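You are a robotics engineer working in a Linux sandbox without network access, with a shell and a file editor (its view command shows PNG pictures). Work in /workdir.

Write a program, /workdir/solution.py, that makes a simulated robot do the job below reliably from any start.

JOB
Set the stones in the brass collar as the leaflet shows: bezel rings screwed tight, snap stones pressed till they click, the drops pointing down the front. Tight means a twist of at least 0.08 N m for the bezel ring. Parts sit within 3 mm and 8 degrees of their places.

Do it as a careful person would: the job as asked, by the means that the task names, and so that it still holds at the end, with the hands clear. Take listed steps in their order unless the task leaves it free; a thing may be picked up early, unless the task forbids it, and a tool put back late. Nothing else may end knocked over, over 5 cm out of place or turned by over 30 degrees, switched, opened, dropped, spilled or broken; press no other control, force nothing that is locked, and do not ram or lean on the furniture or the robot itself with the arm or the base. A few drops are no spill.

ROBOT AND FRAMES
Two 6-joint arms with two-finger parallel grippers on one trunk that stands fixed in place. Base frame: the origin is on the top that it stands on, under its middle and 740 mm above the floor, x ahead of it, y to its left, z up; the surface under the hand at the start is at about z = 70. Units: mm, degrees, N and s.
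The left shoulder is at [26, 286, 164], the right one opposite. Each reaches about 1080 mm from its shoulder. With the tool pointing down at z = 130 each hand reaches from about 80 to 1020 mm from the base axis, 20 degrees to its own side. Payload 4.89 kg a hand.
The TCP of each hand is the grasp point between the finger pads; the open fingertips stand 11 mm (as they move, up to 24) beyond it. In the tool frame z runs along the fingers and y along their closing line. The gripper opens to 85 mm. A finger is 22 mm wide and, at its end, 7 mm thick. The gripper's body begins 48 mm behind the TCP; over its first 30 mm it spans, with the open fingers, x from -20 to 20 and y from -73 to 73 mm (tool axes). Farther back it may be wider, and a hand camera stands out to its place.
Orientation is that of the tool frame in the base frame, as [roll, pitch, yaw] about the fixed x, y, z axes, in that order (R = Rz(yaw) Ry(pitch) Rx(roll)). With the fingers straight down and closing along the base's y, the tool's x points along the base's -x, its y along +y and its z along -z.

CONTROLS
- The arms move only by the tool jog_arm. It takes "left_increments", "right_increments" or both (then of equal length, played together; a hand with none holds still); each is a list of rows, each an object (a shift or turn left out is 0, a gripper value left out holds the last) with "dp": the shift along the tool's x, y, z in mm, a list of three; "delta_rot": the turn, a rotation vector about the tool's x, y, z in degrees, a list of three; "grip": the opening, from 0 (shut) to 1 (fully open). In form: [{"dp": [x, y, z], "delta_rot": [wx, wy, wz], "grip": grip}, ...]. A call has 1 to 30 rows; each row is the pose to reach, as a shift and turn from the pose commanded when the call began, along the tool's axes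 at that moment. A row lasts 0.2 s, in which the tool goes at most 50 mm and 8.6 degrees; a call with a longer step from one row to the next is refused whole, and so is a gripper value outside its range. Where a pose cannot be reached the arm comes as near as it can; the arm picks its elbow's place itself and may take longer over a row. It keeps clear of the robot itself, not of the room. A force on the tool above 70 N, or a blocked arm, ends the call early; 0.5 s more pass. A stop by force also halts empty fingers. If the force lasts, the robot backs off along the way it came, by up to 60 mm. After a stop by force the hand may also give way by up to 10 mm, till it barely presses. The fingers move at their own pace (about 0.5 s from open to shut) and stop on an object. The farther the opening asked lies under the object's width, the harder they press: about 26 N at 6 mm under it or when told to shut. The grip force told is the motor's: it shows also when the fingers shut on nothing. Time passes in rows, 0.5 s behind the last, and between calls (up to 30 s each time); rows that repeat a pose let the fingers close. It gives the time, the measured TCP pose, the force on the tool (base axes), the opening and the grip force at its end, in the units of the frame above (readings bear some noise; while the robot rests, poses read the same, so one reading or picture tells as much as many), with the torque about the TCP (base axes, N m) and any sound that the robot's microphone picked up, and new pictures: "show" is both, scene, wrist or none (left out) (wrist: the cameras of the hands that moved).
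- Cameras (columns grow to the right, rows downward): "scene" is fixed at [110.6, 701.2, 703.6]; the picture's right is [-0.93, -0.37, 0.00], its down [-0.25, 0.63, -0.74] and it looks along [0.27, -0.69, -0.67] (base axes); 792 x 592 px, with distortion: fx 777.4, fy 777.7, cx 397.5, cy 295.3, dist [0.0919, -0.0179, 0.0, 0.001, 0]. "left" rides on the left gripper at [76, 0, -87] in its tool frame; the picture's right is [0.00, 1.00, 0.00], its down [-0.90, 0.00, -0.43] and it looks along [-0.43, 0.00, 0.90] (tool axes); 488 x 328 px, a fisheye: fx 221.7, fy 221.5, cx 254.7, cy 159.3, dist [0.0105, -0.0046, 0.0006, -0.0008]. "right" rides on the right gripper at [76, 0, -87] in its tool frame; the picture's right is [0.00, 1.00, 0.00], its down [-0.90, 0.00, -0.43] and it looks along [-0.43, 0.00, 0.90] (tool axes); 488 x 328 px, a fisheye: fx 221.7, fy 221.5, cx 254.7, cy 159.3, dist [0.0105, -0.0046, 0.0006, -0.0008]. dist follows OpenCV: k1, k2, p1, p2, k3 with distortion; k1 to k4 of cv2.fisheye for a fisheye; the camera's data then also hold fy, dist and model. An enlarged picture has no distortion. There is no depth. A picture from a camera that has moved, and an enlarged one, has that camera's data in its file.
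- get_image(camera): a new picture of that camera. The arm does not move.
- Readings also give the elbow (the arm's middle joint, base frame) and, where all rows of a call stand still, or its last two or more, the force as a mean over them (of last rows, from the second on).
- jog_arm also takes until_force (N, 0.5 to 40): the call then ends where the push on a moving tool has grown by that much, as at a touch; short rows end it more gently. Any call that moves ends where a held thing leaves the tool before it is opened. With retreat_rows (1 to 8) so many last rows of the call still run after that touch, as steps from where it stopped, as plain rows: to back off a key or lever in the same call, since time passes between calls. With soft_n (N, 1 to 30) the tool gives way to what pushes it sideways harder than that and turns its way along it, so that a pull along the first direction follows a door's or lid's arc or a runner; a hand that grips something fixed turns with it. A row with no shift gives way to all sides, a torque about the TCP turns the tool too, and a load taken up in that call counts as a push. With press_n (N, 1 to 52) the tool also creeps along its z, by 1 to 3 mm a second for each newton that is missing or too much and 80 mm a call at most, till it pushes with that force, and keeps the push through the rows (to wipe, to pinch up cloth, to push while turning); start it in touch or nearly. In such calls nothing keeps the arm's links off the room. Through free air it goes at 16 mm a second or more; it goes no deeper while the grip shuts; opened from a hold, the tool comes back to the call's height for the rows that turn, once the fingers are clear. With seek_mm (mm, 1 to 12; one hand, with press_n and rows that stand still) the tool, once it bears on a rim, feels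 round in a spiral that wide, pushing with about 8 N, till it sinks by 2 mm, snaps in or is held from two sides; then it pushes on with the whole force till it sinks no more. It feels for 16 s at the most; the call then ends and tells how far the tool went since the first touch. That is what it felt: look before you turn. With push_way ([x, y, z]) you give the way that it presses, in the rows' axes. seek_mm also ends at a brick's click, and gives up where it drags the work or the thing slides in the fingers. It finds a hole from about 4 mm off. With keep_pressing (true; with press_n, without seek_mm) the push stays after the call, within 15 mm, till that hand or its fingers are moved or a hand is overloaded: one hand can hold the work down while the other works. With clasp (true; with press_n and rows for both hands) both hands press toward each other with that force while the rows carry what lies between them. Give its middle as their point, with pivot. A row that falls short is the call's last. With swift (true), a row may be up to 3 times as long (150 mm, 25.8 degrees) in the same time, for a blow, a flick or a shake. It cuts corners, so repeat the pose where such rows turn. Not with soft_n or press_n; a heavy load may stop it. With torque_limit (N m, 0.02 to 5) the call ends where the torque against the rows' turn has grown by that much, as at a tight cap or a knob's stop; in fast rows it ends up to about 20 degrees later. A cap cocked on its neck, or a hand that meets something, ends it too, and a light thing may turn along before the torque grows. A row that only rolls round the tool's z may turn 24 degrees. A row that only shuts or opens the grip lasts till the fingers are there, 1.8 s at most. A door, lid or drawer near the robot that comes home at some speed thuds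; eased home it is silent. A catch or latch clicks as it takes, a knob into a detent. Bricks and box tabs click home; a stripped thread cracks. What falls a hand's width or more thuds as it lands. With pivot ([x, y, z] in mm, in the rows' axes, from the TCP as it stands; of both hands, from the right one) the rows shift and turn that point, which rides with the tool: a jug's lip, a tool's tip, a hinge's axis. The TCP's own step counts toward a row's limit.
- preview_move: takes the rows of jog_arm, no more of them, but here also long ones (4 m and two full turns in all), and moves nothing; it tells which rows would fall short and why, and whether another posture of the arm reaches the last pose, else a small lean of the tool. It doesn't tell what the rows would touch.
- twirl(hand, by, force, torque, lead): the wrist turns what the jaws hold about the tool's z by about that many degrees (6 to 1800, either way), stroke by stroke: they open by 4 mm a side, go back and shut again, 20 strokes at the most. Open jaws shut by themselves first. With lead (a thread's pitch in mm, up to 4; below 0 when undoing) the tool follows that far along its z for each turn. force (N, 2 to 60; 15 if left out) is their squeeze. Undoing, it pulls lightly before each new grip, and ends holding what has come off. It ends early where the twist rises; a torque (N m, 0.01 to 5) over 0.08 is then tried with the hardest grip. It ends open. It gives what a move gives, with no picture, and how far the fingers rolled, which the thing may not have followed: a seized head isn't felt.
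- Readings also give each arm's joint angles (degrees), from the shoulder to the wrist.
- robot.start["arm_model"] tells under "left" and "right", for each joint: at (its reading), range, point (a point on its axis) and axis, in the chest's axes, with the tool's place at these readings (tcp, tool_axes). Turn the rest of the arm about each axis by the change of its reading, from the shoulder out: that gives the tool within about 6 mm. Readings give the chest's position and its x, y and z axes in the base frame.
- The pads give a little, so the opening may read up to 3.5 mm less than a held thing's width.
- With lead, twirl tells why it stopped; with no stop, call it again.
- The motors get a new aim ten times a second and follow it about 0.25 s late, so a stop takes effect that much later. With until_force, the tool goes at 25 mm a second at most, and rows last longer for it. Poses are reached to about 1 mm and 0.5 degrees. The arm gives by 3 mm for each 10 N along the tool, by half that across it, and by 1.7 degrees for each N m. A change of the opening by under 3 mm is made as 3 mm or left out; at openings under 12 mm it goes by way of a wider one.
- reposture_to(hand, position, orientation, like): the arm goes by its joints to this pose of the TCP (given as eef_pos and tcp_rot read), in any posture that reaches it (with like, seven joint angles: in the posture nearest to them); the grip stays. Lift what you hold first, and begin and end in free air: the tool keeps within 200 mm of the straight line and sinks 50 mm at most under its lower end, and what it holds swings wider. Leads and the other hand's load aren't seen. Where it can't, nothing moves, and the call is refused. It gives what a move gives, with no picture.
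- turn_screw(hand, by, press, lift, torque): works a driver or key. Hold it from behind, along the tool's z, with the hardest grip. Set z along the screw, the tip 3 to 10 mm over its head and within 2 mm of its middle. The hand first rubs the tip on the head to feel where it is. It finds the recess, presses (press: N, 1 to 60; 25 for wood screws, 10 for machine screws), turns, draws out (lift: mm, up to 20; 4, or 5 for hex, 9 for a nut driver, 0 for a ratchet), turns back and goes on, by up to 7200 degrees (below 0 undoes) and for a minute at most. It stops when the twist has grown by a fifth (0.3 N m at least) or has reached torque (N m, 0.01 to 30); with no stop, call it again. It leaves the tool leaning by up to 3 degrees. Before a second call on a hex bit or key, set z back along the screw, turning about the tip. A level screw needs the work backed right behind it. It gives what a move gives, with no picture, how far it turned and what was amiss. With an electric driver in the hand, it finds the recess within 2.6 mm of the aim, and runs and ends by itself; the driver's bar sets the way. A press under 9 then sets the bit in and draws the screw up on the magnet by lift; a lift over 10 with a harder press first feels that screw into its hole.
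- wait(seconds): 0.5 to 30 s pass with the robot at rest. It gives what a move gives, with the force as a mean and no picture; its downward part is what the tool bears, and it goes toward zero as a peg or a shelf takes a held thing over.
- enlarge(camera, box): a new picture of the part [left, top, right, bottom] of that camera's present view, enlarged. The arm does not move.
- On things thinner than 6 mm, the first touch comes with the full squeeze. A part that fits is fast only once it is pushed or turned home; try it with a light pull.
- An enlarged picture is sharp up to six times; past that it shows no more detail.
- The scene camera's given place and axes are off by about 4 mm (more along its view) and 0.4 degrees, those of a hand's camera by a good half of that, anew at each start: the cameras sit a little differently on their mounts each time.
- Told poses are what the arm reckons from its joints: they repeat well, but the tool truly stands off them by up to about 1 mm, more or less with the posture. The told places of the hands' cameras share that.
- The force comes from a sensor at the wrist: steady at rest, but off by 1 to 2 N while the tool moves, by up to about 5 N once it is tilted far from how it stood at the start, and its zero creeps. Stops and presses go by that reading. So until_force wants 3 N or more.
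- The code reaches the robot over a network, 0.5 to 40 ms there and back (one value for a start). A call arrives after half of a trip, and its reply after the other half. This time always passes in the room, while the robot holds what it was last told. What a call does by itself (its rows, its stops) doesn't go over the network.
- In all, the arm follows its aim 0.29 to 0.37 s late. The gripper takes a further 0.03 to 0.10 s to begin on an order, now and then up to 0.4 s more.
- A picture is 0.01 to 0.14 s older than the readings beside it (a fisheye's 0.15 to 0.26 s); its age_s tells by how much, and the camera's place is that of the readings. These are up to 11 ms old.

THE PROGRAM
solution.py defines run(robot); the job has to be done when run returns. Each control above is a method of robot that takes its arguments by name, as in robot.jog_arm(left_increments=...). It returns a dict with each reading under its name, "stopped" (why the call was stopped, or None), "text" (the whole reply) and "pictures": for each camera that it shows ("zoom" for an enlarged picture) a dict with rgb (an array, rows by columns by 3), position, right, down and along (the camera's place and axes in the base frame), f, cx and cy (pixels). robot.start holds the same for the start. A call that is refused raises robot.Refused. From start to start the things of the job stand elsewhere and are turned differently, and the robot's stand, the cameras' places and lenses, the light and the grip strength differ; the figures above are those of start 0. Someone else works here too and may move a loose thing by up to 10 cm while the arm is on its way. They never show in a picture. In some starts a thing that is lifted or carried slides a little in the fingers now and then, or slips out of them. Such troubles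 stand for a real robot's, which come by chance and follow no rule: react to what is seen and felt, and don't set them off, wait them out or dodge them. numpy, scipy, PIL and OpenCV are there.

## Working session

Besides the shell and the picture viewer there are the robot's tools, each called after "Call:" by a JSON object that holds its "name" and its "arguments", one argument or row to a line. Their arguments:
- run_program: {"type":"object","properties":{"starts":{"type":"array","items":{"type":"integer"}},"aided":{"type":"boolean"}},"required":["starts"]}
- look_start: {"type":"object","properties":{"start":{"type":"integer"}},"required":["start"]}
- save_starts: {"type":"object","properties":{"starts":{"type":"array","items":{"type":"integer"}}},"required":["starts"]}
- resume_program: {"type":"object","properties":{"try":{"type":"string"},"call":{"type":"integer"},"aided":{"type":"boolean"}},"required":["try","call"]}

Start 0 reads:
time: 0.0
left_eef_pos: [537.8, 159.8, 293.5]
left_tcp_rot: [-180.0, 0.0, 180.0]
left_contact_force: [0.0, 0.0, 0.0]
left_moment: [0.0, 0.0, 0.0]
left_finger_gap: 85.1
left_grip_force: 0.0
left_joint angles: [14.3, 5.2, 0.0, 92.4, 97.6, 90.0, 14.3]
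left_elbow: [96.1, 404.0, 586.9]
right_eef_pos: [604.9, -409.6, 322.6]
right_tcp_rot: [180.0, 0.0, -180.0]
right_contact_force: [0.0, 0.0, 0.0]
right_moment: [0.0, 0.0, 0.0]
right_finger_gap: 85.1
right_grip_force: 0.1
right_joint angles: [-13.1, 5.0, 0.0, 88.3, 93.3, 90.0, -13.1]
right_elbow: [98.0, -422.0, 587.1]
chest position: [-0.2, -0.0, 164.1]
chest axes: [[1.0, 0.0, 0.0], [0.0, 1.0, 0.0], [0.0, 0.0, 1.0]]
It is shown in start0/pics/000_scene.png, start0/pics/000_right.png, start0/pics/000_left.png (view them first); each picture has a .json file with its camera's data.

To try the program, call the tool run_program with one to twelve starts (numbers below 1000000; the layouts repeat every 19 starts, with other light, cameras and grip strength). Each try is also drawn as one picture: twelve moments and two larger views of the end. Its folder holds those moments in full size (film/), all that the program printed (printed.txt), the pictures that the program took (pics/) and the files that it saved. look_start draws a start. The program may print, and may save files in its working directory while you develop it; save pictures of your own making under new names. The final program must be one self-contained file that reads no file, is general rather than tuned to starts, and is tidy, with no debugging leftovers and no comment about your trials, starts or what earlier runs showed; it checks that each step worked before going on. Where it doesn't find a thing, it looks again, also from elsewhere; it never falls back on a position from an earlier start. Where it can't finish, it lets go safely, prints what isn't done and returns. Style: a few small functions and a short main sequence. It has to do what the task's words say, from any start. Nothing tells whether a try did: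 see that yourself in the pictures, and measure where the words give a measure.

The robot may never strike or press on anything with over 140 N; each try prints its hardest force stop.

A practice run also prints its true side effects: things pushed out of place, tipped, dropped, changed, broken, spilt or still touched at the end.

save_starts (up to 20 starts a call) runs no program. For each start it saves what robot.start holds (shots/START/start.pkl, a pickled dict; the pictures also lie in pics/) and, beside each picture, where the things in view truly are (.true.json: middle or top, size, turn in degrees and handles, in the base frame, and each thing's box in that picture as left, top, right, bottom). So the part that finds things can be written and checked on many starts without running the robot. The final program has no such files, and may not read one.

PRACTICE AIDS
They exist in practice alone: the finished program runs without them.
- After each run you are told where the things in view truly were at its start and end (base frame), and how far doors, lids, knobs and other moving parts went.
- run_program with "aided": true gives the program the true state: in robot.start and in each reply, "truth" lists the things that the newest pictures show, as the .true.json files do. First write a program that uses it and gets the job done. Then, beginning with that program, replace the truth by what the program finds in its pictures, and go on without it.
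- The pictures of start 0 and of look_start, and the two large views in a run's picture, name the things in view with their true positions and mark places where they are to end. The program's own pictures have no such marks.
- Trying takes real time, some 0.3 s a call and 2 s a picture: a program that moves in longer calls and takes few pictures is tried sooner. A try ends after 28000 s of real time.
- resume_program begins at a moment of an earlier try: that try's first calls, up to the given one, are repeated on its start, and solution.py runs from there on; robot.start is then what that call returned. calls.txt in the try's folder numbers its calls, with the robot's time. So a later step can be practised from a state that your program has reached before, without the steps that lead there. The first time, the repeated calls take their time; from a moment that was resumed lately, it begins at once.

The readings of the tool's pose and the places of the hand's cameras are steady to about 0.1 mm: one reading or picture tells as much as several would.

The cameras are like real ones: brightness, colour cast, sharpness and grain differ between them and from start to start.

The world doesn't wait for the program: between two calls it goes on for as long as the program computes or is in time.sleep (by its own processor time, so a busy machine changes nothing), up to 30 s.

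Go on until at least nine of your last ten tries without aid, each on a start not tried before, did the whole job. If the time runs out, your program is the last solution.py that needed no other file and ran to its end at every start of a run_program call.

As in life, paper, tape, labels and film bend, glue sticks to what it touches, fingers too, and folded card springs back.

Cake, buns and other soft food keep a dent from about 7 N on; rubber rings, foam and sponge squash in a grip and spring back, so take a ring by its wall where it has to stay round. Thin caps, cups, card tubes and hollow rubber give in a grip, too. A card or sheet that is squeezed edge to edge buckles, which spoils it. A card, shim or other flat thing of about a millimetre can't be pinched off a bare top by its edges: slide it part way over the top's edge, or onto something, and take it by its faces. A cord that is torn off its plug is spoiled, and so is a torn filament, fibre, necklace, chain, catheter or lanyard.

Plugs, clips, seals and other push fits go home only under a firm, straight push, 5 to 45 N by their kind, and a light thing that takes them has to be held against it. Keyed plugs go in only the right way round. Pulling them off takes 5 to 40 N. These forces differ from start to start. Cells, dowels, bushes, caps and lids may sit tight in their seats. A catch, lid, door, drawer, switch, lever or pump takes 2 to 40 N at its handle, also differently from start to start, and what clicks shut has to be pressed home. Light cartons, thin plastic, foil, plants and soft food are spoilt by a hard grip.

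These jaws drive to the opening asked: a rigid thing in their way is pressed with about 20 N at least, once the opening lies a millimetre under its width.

```bash
cd /workdir && ls -laR . | head -50 && for f in start0/pics/*.json; do echo $f; cat $f; echo; done; nproc; free -g; python3 -c "import cv2, numpy, scipy; print(cv2.__version__, numpy.__version__, scipy.__version__)"
```

```text
.:
total 16
drwxr-xr-x  4 agent agent 4096 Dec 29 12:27 .
drwxr-xr-x 22 root  root  4096 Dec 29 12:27 ..
drwxr-xr-x  2 agent agent 4096 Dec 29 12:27 pics
drwxr-xr-x  3 agent agent 4096 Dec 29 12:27 start0

./pics:
total 8
drwxr-xr-x 2 agent agent 4096 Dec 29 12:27 .
drwxr-xr-x 4 agent agent 4096 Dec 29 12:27 ..

./start0:
total 12
drwxr-xr-x 3 agent agent 4096 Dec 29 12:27 .
drwxr-xr-x 4 agent agent 4096 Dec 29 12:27 ..
drwxr-xr-x 2 agent agent 4096 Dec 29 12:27 pics

./start0/pics:
total 1216
drwxr-xr-x 2 agent agent   4096 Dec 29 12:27 .
drwxr-xr-x 3 agent agent   4096 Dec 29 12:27 ..
-rw-r--r-- 1 agent agent    267 Jan  1  1970 000_left.json
-rw-r--r-- 1 agent agent 250528 Jan  1  1970 000_left.png
-rw-r--r-- 1 agent agent    270 Jan  1  1970 000_right.json
-rw-r--r-- 1 agent agent 244749 Jan  1  1970 000_right.png
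-rw-r--r-- 1 agent agent    269 Jan  1  1970 000_scene.json
-rw-r--r-- 1 agent agent 721234 Jan  1  1970 000_scene.png
start0/pics/000_left.json
{"position": [461.7, 160.3, 380.5], "right": [-0.0008, 1.0, 0.0005], "down": [0.903, 0.0005, 0.4296], "along": [0.4296, 0.0009, -0.903], "f": 221.7, "cx": 254.7, "cy": 159.3, "fy": 221.5, "dist": [0.0105, -0.0046, 0.0006, -0.0008], "model": "fisheye", "age_s": 0.158}
start0/pics/000_right.json
{"position": [527.7, -408.7, 408.6], "right": [-0.0006, 1.0, 0.0006], "down": [0.9032, 0.0002, 0.4292], "along": [0.4292, 0.0007, -0.9032], "f": 221.7, "cx": 254.7, "cy": 159.3, "fy": 221.5, "dist": [0.0105, -0.0046, 0.0006, -0.0008], "model": "fisheye", "age_s": 0.181}
start0/pics/000_scene.json
{"position": [110.6, 701.2, 703.6], "right": [-0.9286, -0.371, 0.0], "down": [-0.2499, 0.6255, -0.7391], "along": [0.2742, -0.6864, -0.6736], "f": 777.4, "cx": 397.5, "cy": 295.3, "fy": 777.7, "dist": [0.0919, -0.0179, 0.0, 0.001, 0], "model": "radial", "age_s": 0.029}
2
               total        used        free      shared  buff/cache   available
Mem:               3           0           3           0           0           3
Swap:              0           0           0
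4.12.0 2.3.5 1.16.1
```

View /workdir/start0/pics/000_scene.png

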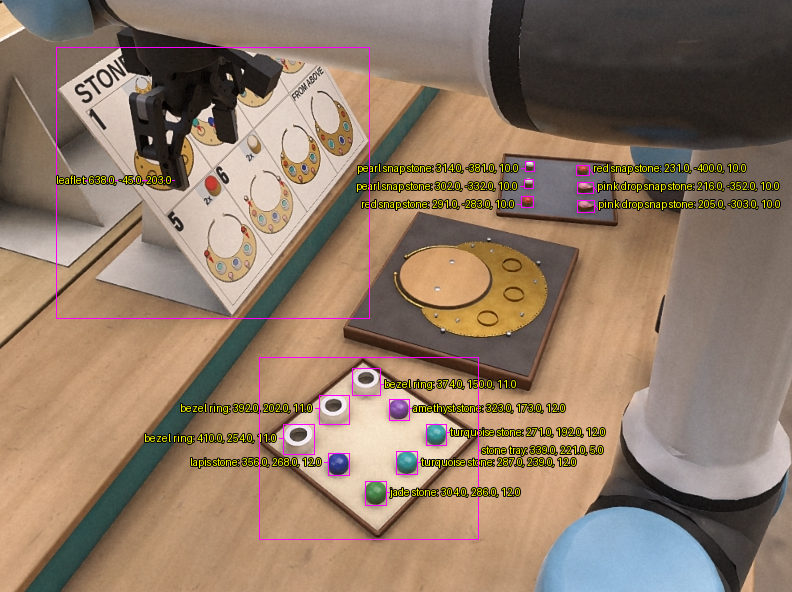

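View /workdir/start0/pics/000_left.png

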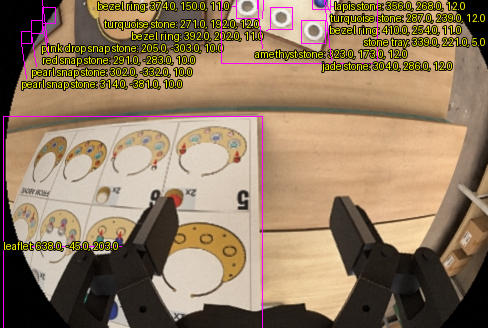

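View /workdir/start0/pics/000_right.png

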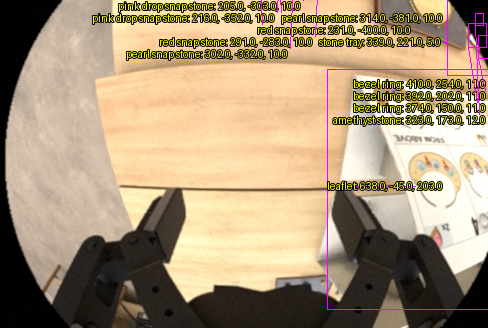

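Call:
{"name": "save_starts", "arguments": {
  "starts": [0,1,2,3,4,5,6,7,8,9,10,11,12,13,14,15,16,17,18]
}}

```text
shots/0: start.pkl, pics/000_scene.true.json, pics/000_right.true.json, pics/000_left.true.json
shots/1: start.pkl, pics/000_scene.true.json, pics/000_right.true.json, pics/000_left.true.json
shots/2: start.pkl, pics/000_scene.true.json, pics/000_right.true.json, pics/000_left.true.json
shots/3: start.pkl, pics/000_scene.true.json, pics/000_right.true.json, pics/000_left.true.json
shots/4: start.pkl, pics/000_scene.true.json, pics/000_right.true.json, pics/000_left.true.json
shots/5: start.pkl, pics/000_scene.true.json, pics/000_right.true.json, pics/000_left.true.json
shots/6: start.pkl, pics/000_scene.true.json, pics/000_right.true.json, pics/000_left.true.json
shots/7: start.pkl, pics/000_scene.true.json, pics/000_right.true.json, pics/000_left.true.json
shots/8: start.pkl, pics/000_scene.true.json, pics/000_right.true.json, pics/000_left.true.json
shots/9: start.pkl, pics/000_scene.true.json, pics/000_right.true.json, pics/000_left.true.json
shots/10: start.pkl, pics/000_scene.true.json, pics/000_right.true.json, pics/000_left.true.json
shots/11: start.pkl, pics/000_scene.true.json, pics/000_right.true.json, pics/000_left.true.json
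shots/12: start.pkl, pics/000_scene.true.json, pics/000_right.true.json, pics/000_left.true.json
shots/13: start.pkl, pics/000_scene.true.json, pics/000_right.true.json, pics/000_left.true.json
shots/14: start.pkl, pics/000_scene.true.json, pics/000_right.true.json, pics/000_left.true.json
shots/15: start.pkl, pics/000_scene.true.json, pics/000_right.true.json, pics/000_left.true.json
shots/16: start.pkl, pics/000_scene.true.json, pics/000_right.true.json, pics/000_left.true.json
shots/17: start.pkl, pics/000_scene.true.json, pics/000_right.true.json, pics/000_left.true.json
shots/18: start.pkl, pics/000_scene.true.json, pics/000_right.true.json, pics/000_left.true.json
```

Call:
{"name": "look_start", "arguments": {
  "start": 1
}}

```text
time: 0.0
left_eef_pos: [522.3, 204.7, 349.5]
left_tcp_rot: [180.0, 0.0, 179.9]
left_contact_force: [0.0, 0.0, 0.0]
left_moment: [0.0, 0.0, 0.0]
left_finger_gap: 85.1
left_grip_force: 0.1
left_joint angles: [9.7, 0.0, 0.0, 89.6, 89.6, 90.0, 9.7]
left_elbow: [59.1, 413.1, 588.9]
right_eef_pos: [504.8, -245.9, 281.1]
right_tcp_rot: [179.9, 0.1, 179.9]
right_contact_force: [0.0, 0.0, 0.0]
right_moment: [0.0, 0.0, 0.0]
right_finger_gap: 85.1
right_grip_force: 0.0
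right_joint angles: [5.1, -3.8, 0.0, 103.3, 99.6, 90.0, 5.2]
right_elbow: [31.1, -416.1, 588.0]
chest position: [0.1, -0.1, 164.1]
chest axes: [[1.0, -0.0004, 0.0], [0.0004, 1.0, 0.0], [0.0, 0.0, 1.0]]
pictures: runs/002_start1/pics/000_scene.png, runs/002_start1/pics/000_right.png, runs/002_start1/pics/000_left.png
```

```bash
cd /workdir && ls shots/0 shots/0/pics && cat shots/0/pics/000_scene.true.json && python3 -c "
import pickle
s=pickle.load(open('shots/0/start.pkl','rb'))
for k,v in s.items():
    if k=='pictures':
        for c,p in v.items(): print(c,{a:(b if a!='rgb' else b.shape) for a,b in p.items()})
    else: print(k,repr(v))
"
python3 -c "
from PIL import Image
for n,rng in enumerate([range(0,6),range(6,12),range(12,19)]):
    rng=list(rng)[:6]
    W=Image.new('RGB',(792*2,592*3))
    for j,i in enumerate(rng):
        W.paste(Image.open(f'shots/{i}/pics/000_scene.png'),((j%2)*792,(j//2)*592))
    W.save(f'pics/m{n}.png')
"
```

```text
shots/0:
pics
start.pkl

shots/0/pics:
000_left.json
000_left.png
000_left.true.json
000_right.json
000_right.png
000_right.true.json
000_scene.json
000_scene.png
000_scene.true.json
{"time_s": 0.0, "things": [{"name": "turquoise stone", "centre": [271.0, 192.0, 12.0], "size": [23.0, 23.0, 15.0], "yaw": -109.0, "tilt": 0, "foot_top_z": [4.0, 19.0], "box": [426, 424, 446, 445]}, {"name": "lapis stone", "centre": [356.0, 268.0, 12.0], "size": [23.0, 23.0, 15.0], "yaw": -109.0, "tilt": 0, "foot_top_z": [4.0, 19.0], "box": [328, 453, 349, 475]}, {"name": "turquoise stone", "centre": [287.0, 239.0, 12.0], "size": [23.0, 23.0, 15.0], "yaw": -109.0, "tilt": 0, "foot_top_z": [4.0, 19.0], "box": [396, 451, 417, 474]}, {"name": "bezel ring", "centre": [410.0, 254.0, 11.0], "size": [33.0, 33.0, 14.0], "yaw": -109.0, "tilt": 0, "foot_top_z":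 [4.0, 18.0], "box": [283, 424, 314, 454]}, {"name": "bezel ring", "centre": [392.0, 202.0, 11.0], "size": [33.0, 33.0, 14.0], "yaw": -109.0, "tilt": 0, "foot_top_z": [4.0, 18.0], "box": [319, 395, 349, 424]}, {"name": "bezel ring", "centre": [374.0, 150.0, 11.0], "size": [33.0, 33.0, 14.0], "yaw": -109.0, "tilt": 0, "foot_top_z": [4.0, 18.0], "box": [352, 368, 380, 395]}, {"name": "pink drop snap stone", "centre": [205.0, -303.0, 10.0], "size": [17.0, 24.0, 12.0], "yaw": -77.0, "tilt": 0, "foot_top_z": [4.0, 16.0], "box": [577, 200, 594, 212]}, {"name": "pink drop snap stone", "centre": [216.0, -352.0, 10.0], "size": [17.0, 24.0, 12.0], "yaw": -77.0, "tilt": 0, "foot_top_z": [4.0, 16.0], "box": [577, 182, 593, 193]}, {"name": "red snap stone", "centre": [231.0, -400.0, 10.0], "size": [17.0, 17.0, 12.0], "yaw": -77.0, "tilt": 0, "foot_top_z": [4.0, 16.0], "box": [576, 165, 589, 175]}, {"name": "red snap stone", "centre": [291.0, -283.0, 10.0], "size": [17.0, 17.0, 12.0], "yaw": -77.0, "tilt": 0, "foot_top_z": [4.0, 16.0], "box": [521, 196, 533, 207]}, {"name": "pearl snap stone", "centre": [302.0, -332.0, 10.0], "size": [14.0, 14.0, 12.0], "yaw": -77.0, "tilt": 0, "foot_top_z": [4.0, 16.0], "box": [524, 179, 533, 188]}, {"name": "pearl snap stone", "centre": [314.0, -381.0, 10.0], "size": [14.0, 14.0, 12.0], "yaw": -77.0, "tilt": 0, "foot_top_z": [4.0, 16.0], "box": [525, 161, 534, 171]}, {"name": "leaflet", "centre": [638.0, -45.0, 203.0], "size": [420.0, 193.0, 265.0], "yaw": -89.0, "tilt": 0, "foot_top_z": [70.0, 335.0], "box": [56, 47, 369, 318]}, {"name": "amethyst stone", "centre": [323.0, 173.0, 12.0], "size": [23.0, 23.0, 15.0], "yaw": -109.0, "tilt": 0, "foot_top_z": [4.0, 19.0], "box": [389, 399, 409, 420]}, {"name": "stone tray", "centre": [339.0, 221.0, 5.0],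 "size": [170.0, 180.0, 9.0], "yaw": -109.0, "tilt": 0, "foot_top_z": [0.0, 9.0], "box": [259, 357, 478, 539]}, {"name": "jade stone", "centre": [304.0, 286.0, 12.0], "size": [23.0, 23.0, 15.0], "yaw": -109.0, "tilt": 0, "foot_top_z": [4.0, 19.0], "box": [365, 481, 386, 505]}]}stopped None
text 'time: 0.0\nleft_eef_pos: [537.8, 159.8, 293.5]\nleft_tcp_rot: [-180.0, 0.0, 180.0]\nleft_contact_force: [0.0, 0.0, 0.0]\nleft_moment: [0.0, 0.0, 0.0]\nleft_finger_gap: 85.1\nleft_grip_force: 0.0\nleft_joint angles: [14.3, 5.2, 0.0, 92.4, 97.6, 90.0, 14.3]\nleft_elbow: [96.1, 404.0, 586.9]\nright_eef_pos: [604.9, -409.6, 322.6]\nright_tcp_rot: [180.0, 0.0, -180.0]\nright_contact_force: [0.0, 0.0, 0.0]\nright_moment: [0.0, 0.0, 0.0]\nright_finger_gap: 85.1\nright_grip_force: 0.1\nright_joint angles: [-13.1, 5.0, 0.0, 88.3, 93.3, 90.0, -13.1]\nright_elbow: [98.0, -422.0, 587.1]\nchest position: [-0.2, -0.0, 164.1]\nchest axes: [[1.0, 0.0, 0.0], [0.0, 1.0, 0.0], [0.0, 0.0, 1.0]]'
time 0.0
left_eef_pos [537.8, 159.8, 293.5]
left_tcp_rot [-180.0, 0.0, 180.0]
left_contact_force [0.0, 0.0, 0.0]
left_moment [0.0, 0.0, 0.0]
left_finger_gap 85.1
left_grip_force 0.0
left_joint angles [14.3, 5.2, 0.0, 92.4, 97.6, 90.0, 14.3]
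left_elbow [96.1, 404.0, 586.9]
right_eef_pos [604.9, -409.6, 322.6]
right_tcp_rot [180.0, 0.0, -180.0]
right_contact_force [0.0, 0.0, 0.0]
right_moment [0.0, 0.0, 0.0]
right_finger_gap 85.1
right_grip_force 0.1
right_joint angles [-13.1, 5.0, 0.0, 88.3, 93.3, 90.0, -13.1]
right_elbow [98.0, -422.0, 587.1]
chest position [-0.2, -0.0, 164.1]
chest axes [[1.0, 0.0, 0.0], [0.0, 1.0, 0.0], [0.0, 0.0, 1.0]]
scene {'position': array([110.6, 701.2, 703.6]), 'right': array([-0.9286, -0.371 ,  0.    ]), 'down': array([-0.2499,  0.6255, -0.7391]), 'along': array([ 0.2742, -0.6864, -0.6736]), 'f': 777.4, 'cx': 397.5, 'cy': 295.3, 'fy': 777.7, 'dist': array([ 0.0919, -0.0179,  0.    ,  0.001 ,  0.    ]), 'model': 'radial', 'age_s': 0.029, 'rgb': (592, 792, 3)}
right {'position': array([ 527.7, -408.7,  408.6]), 'right': array([-6.e-04,  1.e+00,  6.e-04]), 'down': array([9.032e-01, 2.000e-04, 4.292e-01]), 'along': array([ 4.292e-01,  7.000e-04, -9.032e-01]), 'f': 221.7, 'cx': 254.7, 'cy': 159.3, 'fy': 221.5, 'dist': array([ 0.0105, -0.0046,  0.0006, -0.0008]), 'model': 'fisheye', 'age_s': 0.181, 'rgb': (328, 488, 3)}
left {'position': array([461.7, 160.3, 380.5]), 'right': array([-8.e-04,  1.e+00,  5.e-04]), 'down': array([9.030e-01, 5.000e-04, 4.296e-01]), 'along': array([ 4.296e-01,  9.000e-04, -9.030e-01]), 'f': 221.7, 'cx': 254.7, 'cy': 159.3, 'fy': 221.5, 'dist': array([ 0.0105, -0.0046,  0.0006, -0.0008]), 'model': 'fisheye', 'age_s': 0.158, 'rgb': (328, 488, 3)}
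arm_model {'left': {'at': [14.29, 5.21, 0.0, 92.41, 97.63, 89.99, 14.31], 'range': [[-170.0, 170.0], [-95.0, 112.0], [0.0, 0.0], [2.0, 164.0], [-66.0, 273.0], [-170.0, 170.0], [-175.0, 175.0]], 'point': [[60.0, 420.0, 0.0], [25.9, 286.3, 0.0], [25.9, 286.3, 0.0], [95.6, 403.7, 423.3], [472.1, 307.8, 371.3], [440.8, 184.7, 371.3], [537.7, 160.0, 271.3]], 'axis': [[0.0, 0.0, -1.0], [0.2469, 0.969, 0.0], [0.0, 0.0, 0.0], [0.2469, 0.969, 0.0], [-0.2469, -0.969, 0.0], [0.969, -0.2469, 0.0002], [-0.0001, 0.0003, 1.0]], 'slides': [False, False, False, False, False, False, False], 'tcp': [537.7, 159.9, 129.3], 'tool_axes': [[-1.0, -0.0002, -0.0001], [-0.0002, 1.0, -0.0003], [0.0001, -0.0003, -1.0]]}, 'right': {'at': [-13.14, 4.99, 0.0, 88.33, 93.32, 89.99, -13.14], 'range': [[-170.0, 170.0], [-95.0, 112.0], [0.0, 0.0], [2.0, 164.0], [-66.0, 273.0], [-170.0, 170.0], [-175.0, 175.0]], 'point': [[60.0, -420.0, 0.0], [91.4, -285.6, 0.0], [91.4, -285.6, 0.0], [97.6, -421.6, 423.4], [478.7, -510.5, 400.7], [507.6, -386.9, 400.7], [604.9, -409.6, 300.6]], 'axis': [[0.0, 0.0, 1.0], [0.2273, 0.9738, 0.0], [0.0, 0.0, 0.0], [0.2273, 0.9738, 0.0], [-0.2273, -0.9738, 0.0], [-0.9738, 0.2273, 0.0002], [-0.0002, 0.0002, -1.0]], 'slides': [False, False, False, False, False, False, False], 'tcp': [604.9, -409.6, 158.6], 'tool_axes': [[-1.0, -0.0001, 0.0002], [-0.0001, 1.0, 0.0002], [-0.0002, 0.0002, -1.0]]}}
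```

View /workdir/runs/002_start1/pics/000_scene.png

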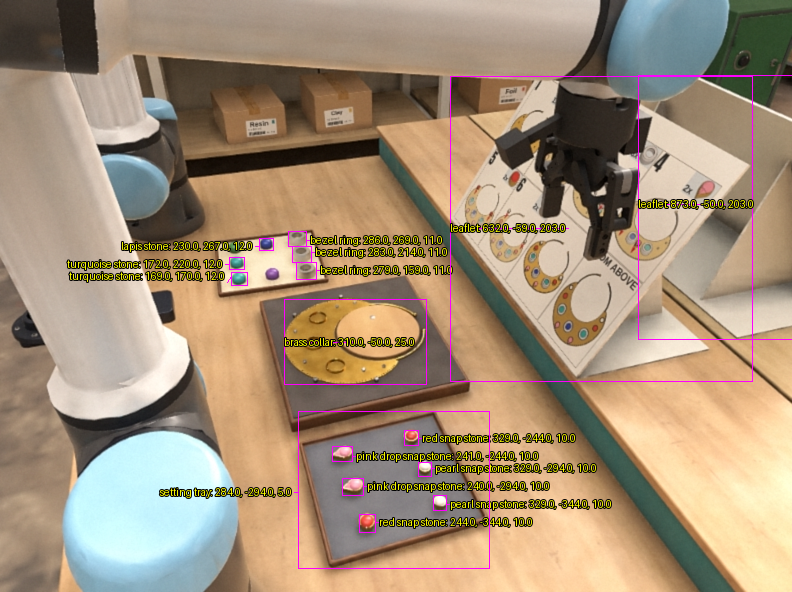

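View /workdir/pics/m0.png

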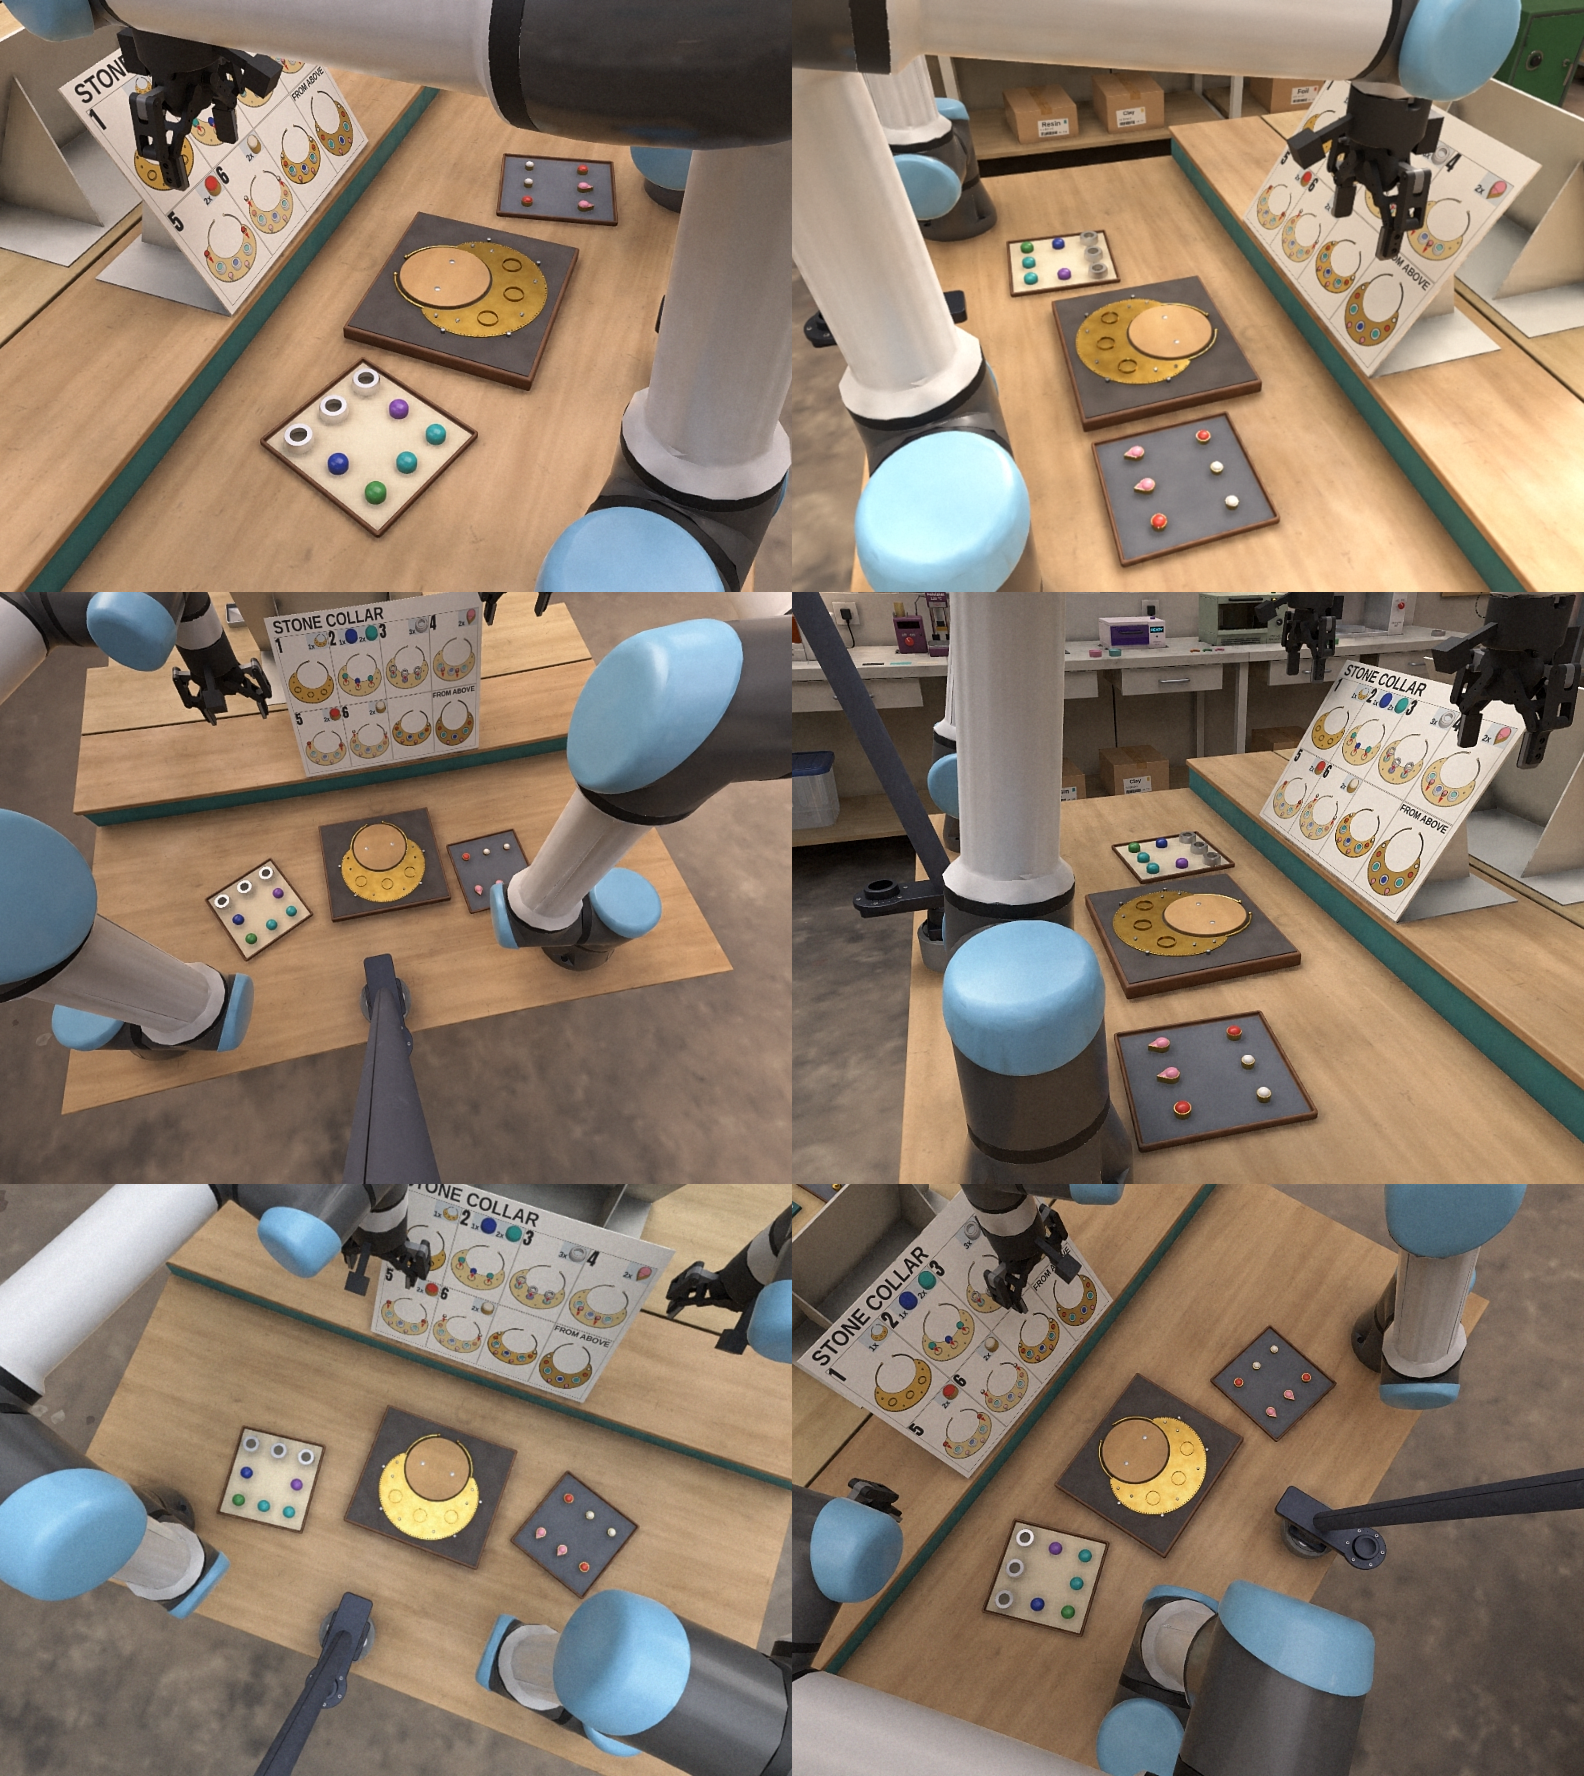

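View /workdir/pics/m1.png

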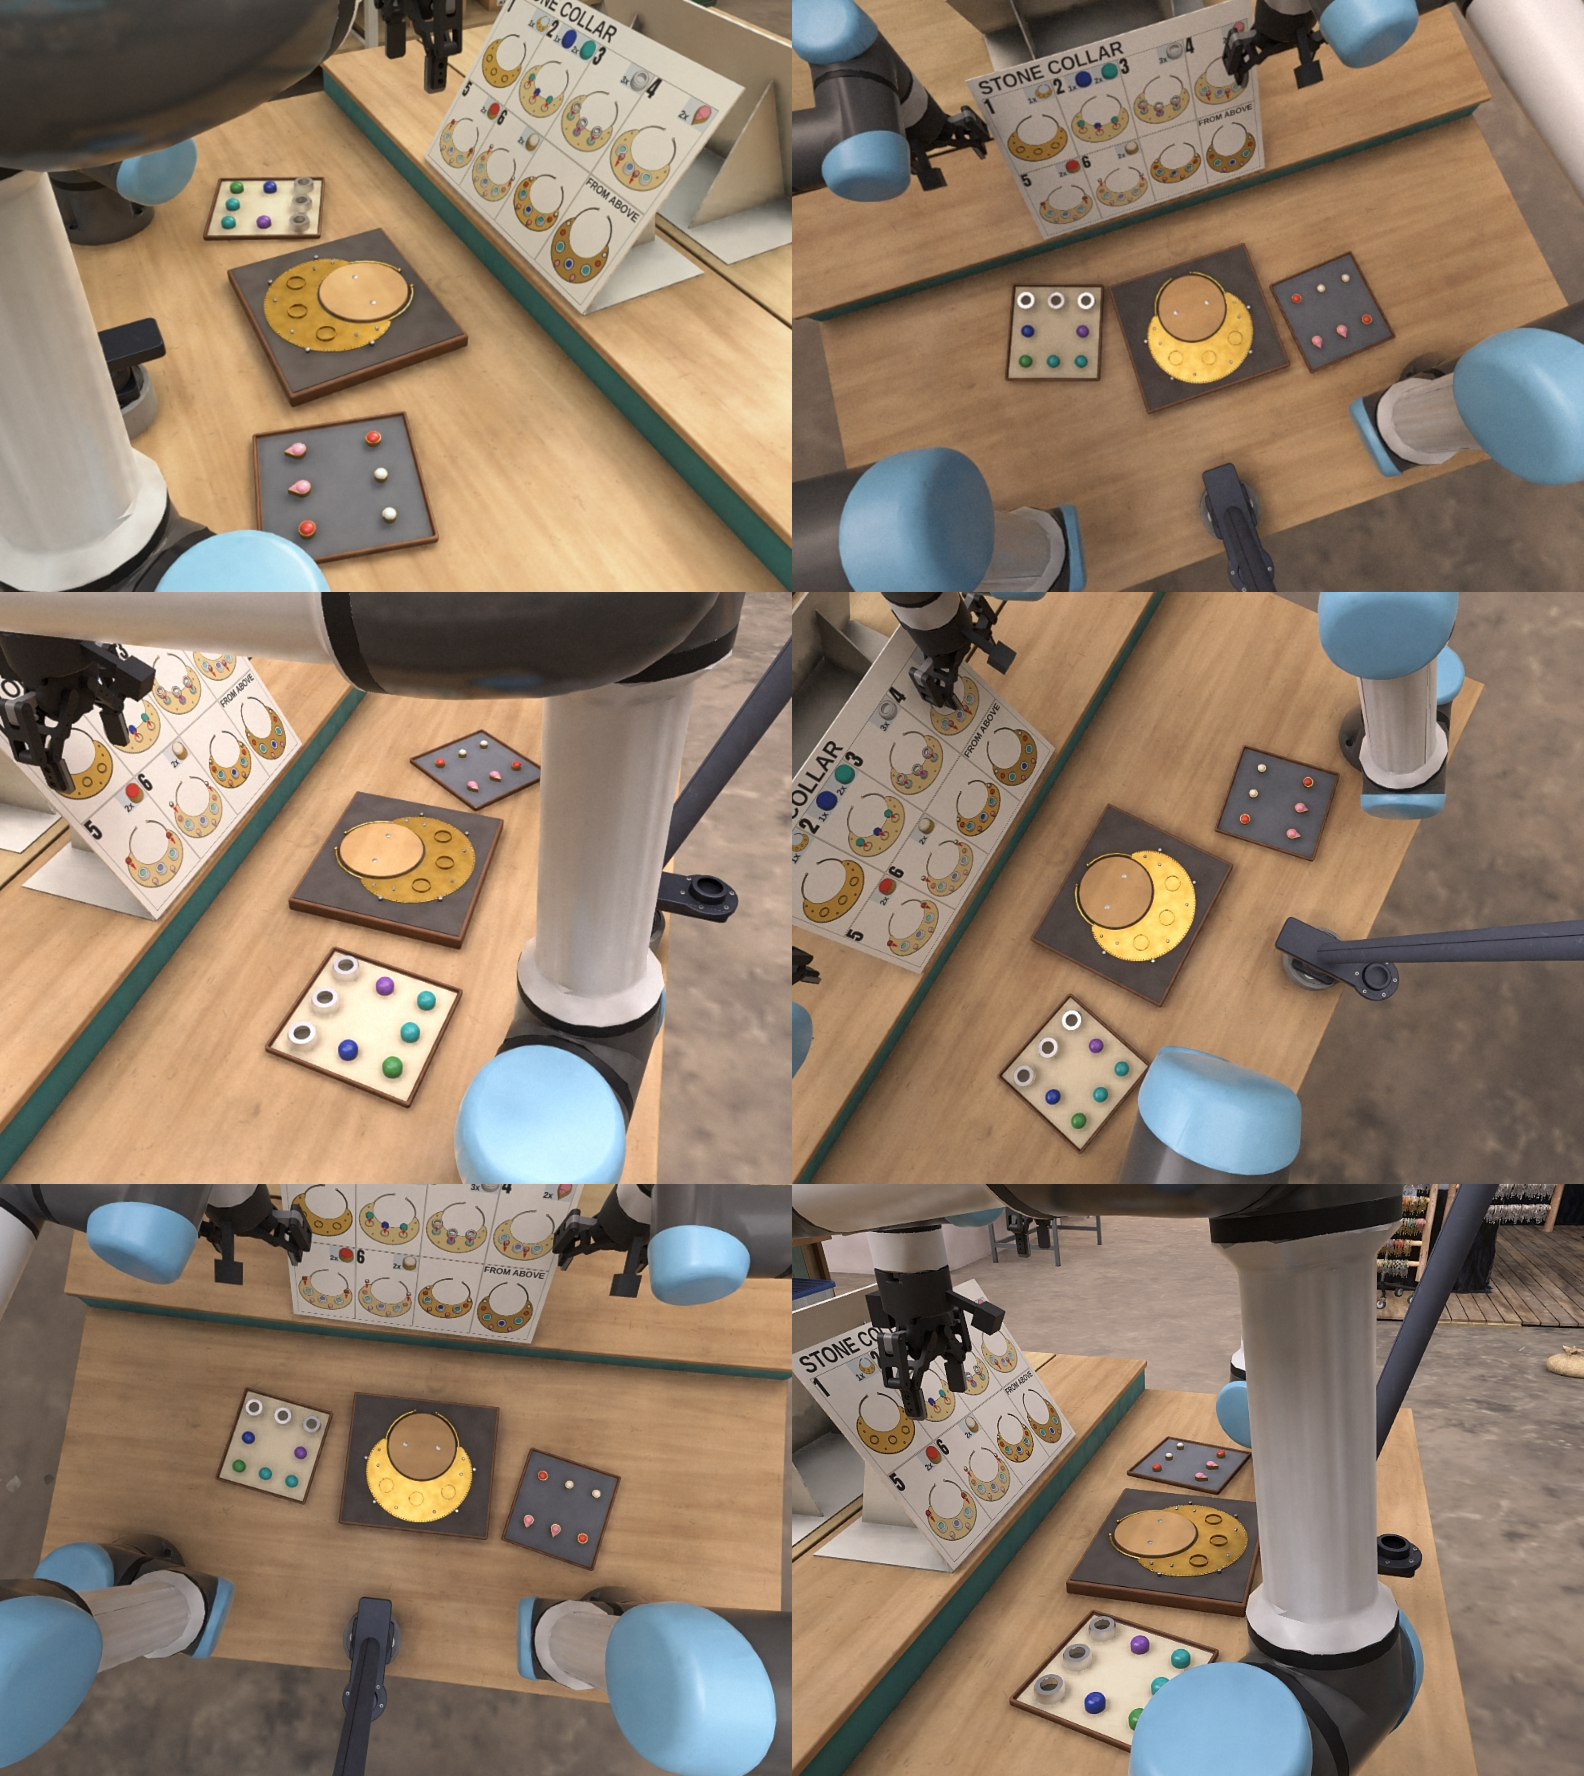

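```bash
cd /workdir && python3 -c "
import json,pickle,numpy as np
for i in range(19):
    T={}
    for c in ['scene','left','right']:
        for t in json.load(open(f'shots/{i}/pics/000_{c}.true.json'))['things']:
            T[(t['name'],tuple(t['centre']))]=t
    s=pickle.load(open(f'shots/{i}/start.pkl','rb'))
    print(i,'cam',s['pictures']['scene']['position'],s['pictures']['scene']['f'],'L',s['left_eef_pos'],'R',s['right_eef_pos'], s['pictures']['left']['f'])
    print('   ',[(k[0],[int(x) for x in k[1]],int(t['yaw'])) for k,t in T.items() if not any(w in k[0] for w in ['stone','ring']) or 'tray' in k[0]])
    if i==1:
        for k,t in T.items():
            if 'collar' in k[0] or 'tray' in k[0]: print(t)
"
```

```text
0 cam [110.6 701.2 703.6] 777.4 L [537.8, 159.8, 293.5] R [604.9, -409.6, 322.6] 221.7
    [('leaflet', [638, -45, 203], -89), ('stone tray', [339, 221, 5], -109)]
1 cam [ 136.6 -767.9  630.6] 654.2 L [522.3, 204.7, 349.5] R [504.8, -245.9, 281.1] 221.7
    [('leaflet', [632, -59, 203], -90), ('setting tray', [284, -294, 5], -90), ('brass collar', [310, -50, 25], -90), ('leaflet', [873, -50, 203], 90)]
{'name': 'setting tray', 'centre': [284.0, -294.0, 5.0], 'size': [170.0, 180.0, 9.0], 'yaw': -90.0, 'tilt': 0, 'foot_top_z': [0.0, 9.0], 'box': [146, -70, 286, 36]}
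{'name': 'brass collar', 'centre': [310.0, -50.0, 25.0], 'size': [192.0, 205.0, 7.0], 'yaw': -90.0, 'tilt': 0, 'foot_top_z': [21.0, 28.0], 'box': [307, -65, 441, 74]}
2 cam [-102.4  -11.8  838.9] 395.4 L [534.8, 169.9, 273.3] R [592.1, -362.0, 344.8] 221.7
    [('leaflet', [633, -122, 203], -90), ('stone tray', [260, 240, 5], -63), ('brass collar', [310, -50, 25], -90)]
3 cam [  32.3 -868.3  504.4] 667.9 L [630.5, 230.8, 311.9] R [597.9, -277.0, 308.0] 221.7
    [('leaflet', [634, -22, 203], -90), ('leaflet', [873, -50, 203], 90), ('stone tray', [377, 217, 5], -86)]
4 cam [ 129.2  -44.9 1103.2] 570.1 L [545.2, 132.1, 303.0] R [614.1, -331.7, 330.7] 221.7
    [('leaflet', [640, -51, 203], -90), ('leaflet', [873, -50, 203], 90), ('brass collar', [310, -50, 25], -90)]
5 cam [  86.1  265.6 1026.3] 565.7 L [479.8, 397.3, 306.5] R [559.5, -39.1, 256.9] 221.7
    [('leaflet', [635, 48, 203], -91), ('stone tray', [348, 323, 5], -71), ('leaflet', [873, 50, 203], 90)]
6 cam [  45.  -669.5  689.7] 739.2 L [514.4, 493.4, 304.8] R [389.0, -5.6, 362.6] 221.7
    [('leaflet', [642, 50, 203], -90), ('brass collar', [310, 50, 25], -90), ('stone tray', [299, 334, 5], -114)]
7 cam [ 143.7   20.6 1063.8] 580.0 L [625.8, 233.5, 262.0] R [569.2, -245.3, 338.8] 221.7
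    [('leaflet', [635, -46, 203], -90), ('stone tray', [387, 200, 5], -109)]
8 cam [ 74.8 694.3 689.2] 701.9 L [569.6, 198.7, 287.2] R [667.9, -367.0, 306.2] 221.7
    [('leaflet', [633, 4, 203], -91), ('leaflet', [873, -50, 203], 90), ('stone tray', [268, 227, 5], -96)]
9 cam [ 126.5  212.4 1091.4] 651.7 L [553.8, 389.7, 311.7] R [616.9, -91.6, 271.8] 221.7
    [('leaflet', [637, 97, 203], -90), ('leaflet', [873, 50, 203], 90), ('stone tray', [266, 333, 5], -103)]
10 cam [ 159.9  -24.4 1027.8] 560.4 L [525.3, 198.3, 320.5] R [571.2, -255.8, 293.7] 221.7
    [('leaflet', [638, -11, 203], -91), ('stone tray', [320, 220, 5], -100), ('leaflet', [873, -50, 203], 90)]
11 cam [ 10.1 730.2 577.1] 683.3 L [473.5, 33.6, 273.9] R [560.5, -475.7, 360.7] 221.7
    [('leaflet', [542, -100, 203], -90), ('leaflet', [773, -100, 203], 90), ('stone tray', [217, 170, 5], -103)]
12 cam [ 104.4 -743.2  656.2] 648.8 L [612.1, 334.6, 312.2] R [544.1, -136.9, 314.7] 221.7
    [('leaflet', [642, 0, 203], -90), ('leaflet', [873, 0, 203], 90), ('brass collar', [310, 0, 25], -90), ('setting tray', [288, -251, 5], -87)]
13 cam [ 189.6 -879.8  511.3] 695.2 L [546.9, 125.4, 315.4] R [480.6, -289.8, 278.3] 221.7
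    [('leaflet', [637, -134, 203], -89), ('setting tray', [397, -368, 5], -102), ('brass collar', [310, -100, 25], -90)]
14 cam [  96.1 -270.  1004.8] 565.2 L [540.6, 150.8, 286.0] R [541.8, -298.2, 288.3] 221.7
    [('leaflet', [642, -50, 203], -90), ('stone tray', [270, 245, 5], -107), ('setting tray', [245, -329, 5], -120)]
15 cam [  11.7 -274.5 1024.9] 712.5 L [474.6, 14.3, 267.5] R [497.0, -391.9, 275.9] 221.7
    [('leaflet', [642, -100, 203], -90), ('setting tray', [335, -391, 5], -109), ('brass collar', [310, -100, 25], -90)]
16 cam [  96.7   -7.1 1057.3] 524.4 L [533.4, 173.2, 273.4] R [502.9, -342.2, 278.8] 221.7
    [('leaflet', [633, -84, 203], -90), ('setting tray', [270, -306, 5], -80), ('brass collar', [310, -50, 25], -90), ('leaflet', [873, -50, 203], 90)]
17 cam [  48.6  376.5 1071.4] 689.7 L [526.9, 477.9, 292.1] R [552.2, -96.8, 288.8] 221.7
    [('leaflet', [638, 59, 203], -91), ('leaflet', [873, 50, 203], 90), ('brass collar', [310, 50, 25], -90), ('stone tray', [254, 301, 5], -99)]
18 cam [ -27.5  -42.  1039.1] 714.1 L [533.5, 171.9, 338.1] R [506.6, -241.5, 346.2] 221.7
    [('leaflet', [642, -50, 203], -90), ('stone tray', [394, 211, 5], -81)]
```

```bash
cd /workdir && mkdir -p dev && cat > dev/base.py <<'EOF'
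import numpy as np, cv2, pickle
from scipy.spatial.transform import Rotation as Rot

def down(yaw=0.0):
    return Rot.from_euler('z', yaw, degrees=True) * Rot.from_euler('xyz', [180, 0, 180], degrees=True)

class Arm:
    def __init__(s, robot, side):
        s.robot, s.side = robot, side
        s.last = robot.start
        s.p = np.array(robot.start[side+'_eef_pos'], float)
        s.R = Rot.from_euler('xyz', robot.start[side+'_tcp_rot'], degrees=True)
    def sync(s, r=None):
        r = r or s.last
        s.p = np.array(r[s.side+'_eef_pos'], float)
        s.R = Rot.from_euler('xyz', r[s.side+'_tcp_rot'], degrees=True)
    def rows(s, p, R, step=40, turn=8, grip=None, hold=0):
        dp = s.R.inv().apply(np.array(p, float) - s.p)
        dr = (s.R.inv()*R).as_rotvec(degrees=True)
        n = int(max(1, np.ceil(np.linalg.norm(dp)/step), np.ceil(np.linalg.norm(dr)/turn)))
        rows = [dict(dp=(dp*k/n).tolist(), delta_rot=(dr*k/n).tolist()) for k in range(1, n+1)]
        rows += [dict(rows[-1]) for _ in range(hold)]
        if grip is not None:
            for r in rows: r['grip'] = grip/85.
        return rows
    def go(s, p, R=None, step=40, turn=8, grip=None, hold=0, **kw):
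        R = s.R if R is None else R
        r = s.robot.jog_arm(**{s.side+'_increments': s.rows(p, R, step, turn, grip, hold)}, **kw)
        s.last = r
        s.p, s.R = np.array(p, float), R
        if r['stopped']: s.sync()
        return r
    def show(s, tag=''):
        r = s.last
        print(tag, s.side, 't', r['time'], 'cmd', s.p.round(1), 'pos', r[s.side+'_eef_pos'], r[s.side+'_tcp_rot'], 'F', r[s.side+'_contact_force'], 'M', r[s.side+'_moment'], 'gap', r[s.side+'_finger_gap'], r[s.side+'_grip_force'], 'stopped', r['stopped'])
EOF
cat dev/base.py > solution.py; cat >> solution.py <<'EOF'

def run(robot):
    L, R = Arm(robot,'left'), Arm(robot,'right')
    print(robot.start.keys())
    for t in robot.start['truth']: print(t)
    L.go([400,300,300], down()); L.show()
    R.go([400,-350,300], down()); R.show()
    print(R.last['text'])
    r = robot.enlarge(camera='scene', box=[255,0,495,180])
    print(r['text']); print({k:(v if k!='rgb' else v.shape) for k,v in r['pictures']['zoom'].items()})
    # leaflet with the wrist camera
    L.go([450,-100,260], Rot.from_euler('y',-40,degrees=True)*down()); L.show()
    robot.get_image(camera='left')
    r = robot.enlarge(camera='left', box=[100,0,400,200])
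    print(r['text']); print({k:(v if k!='rgb' else v.shape) for k,v in r['pictures']['zoom'].items()})
    L.go([300,-50,200], Rot.from_euler('y',25,degrees=True)*down()); L.show()
    r = robot.get_image(camera='left')
    print(r.keys())
    for t in r.get('truth',[]): print(t)
    r = robot.enlarge(camera='left', box=[150,60,360,260])
    print(r['text']); print({k:(v if k!='rgb' else v.shape) for k,v in r['pictures']['zoom'].items()})
EOF
```

```text
(no output)
```

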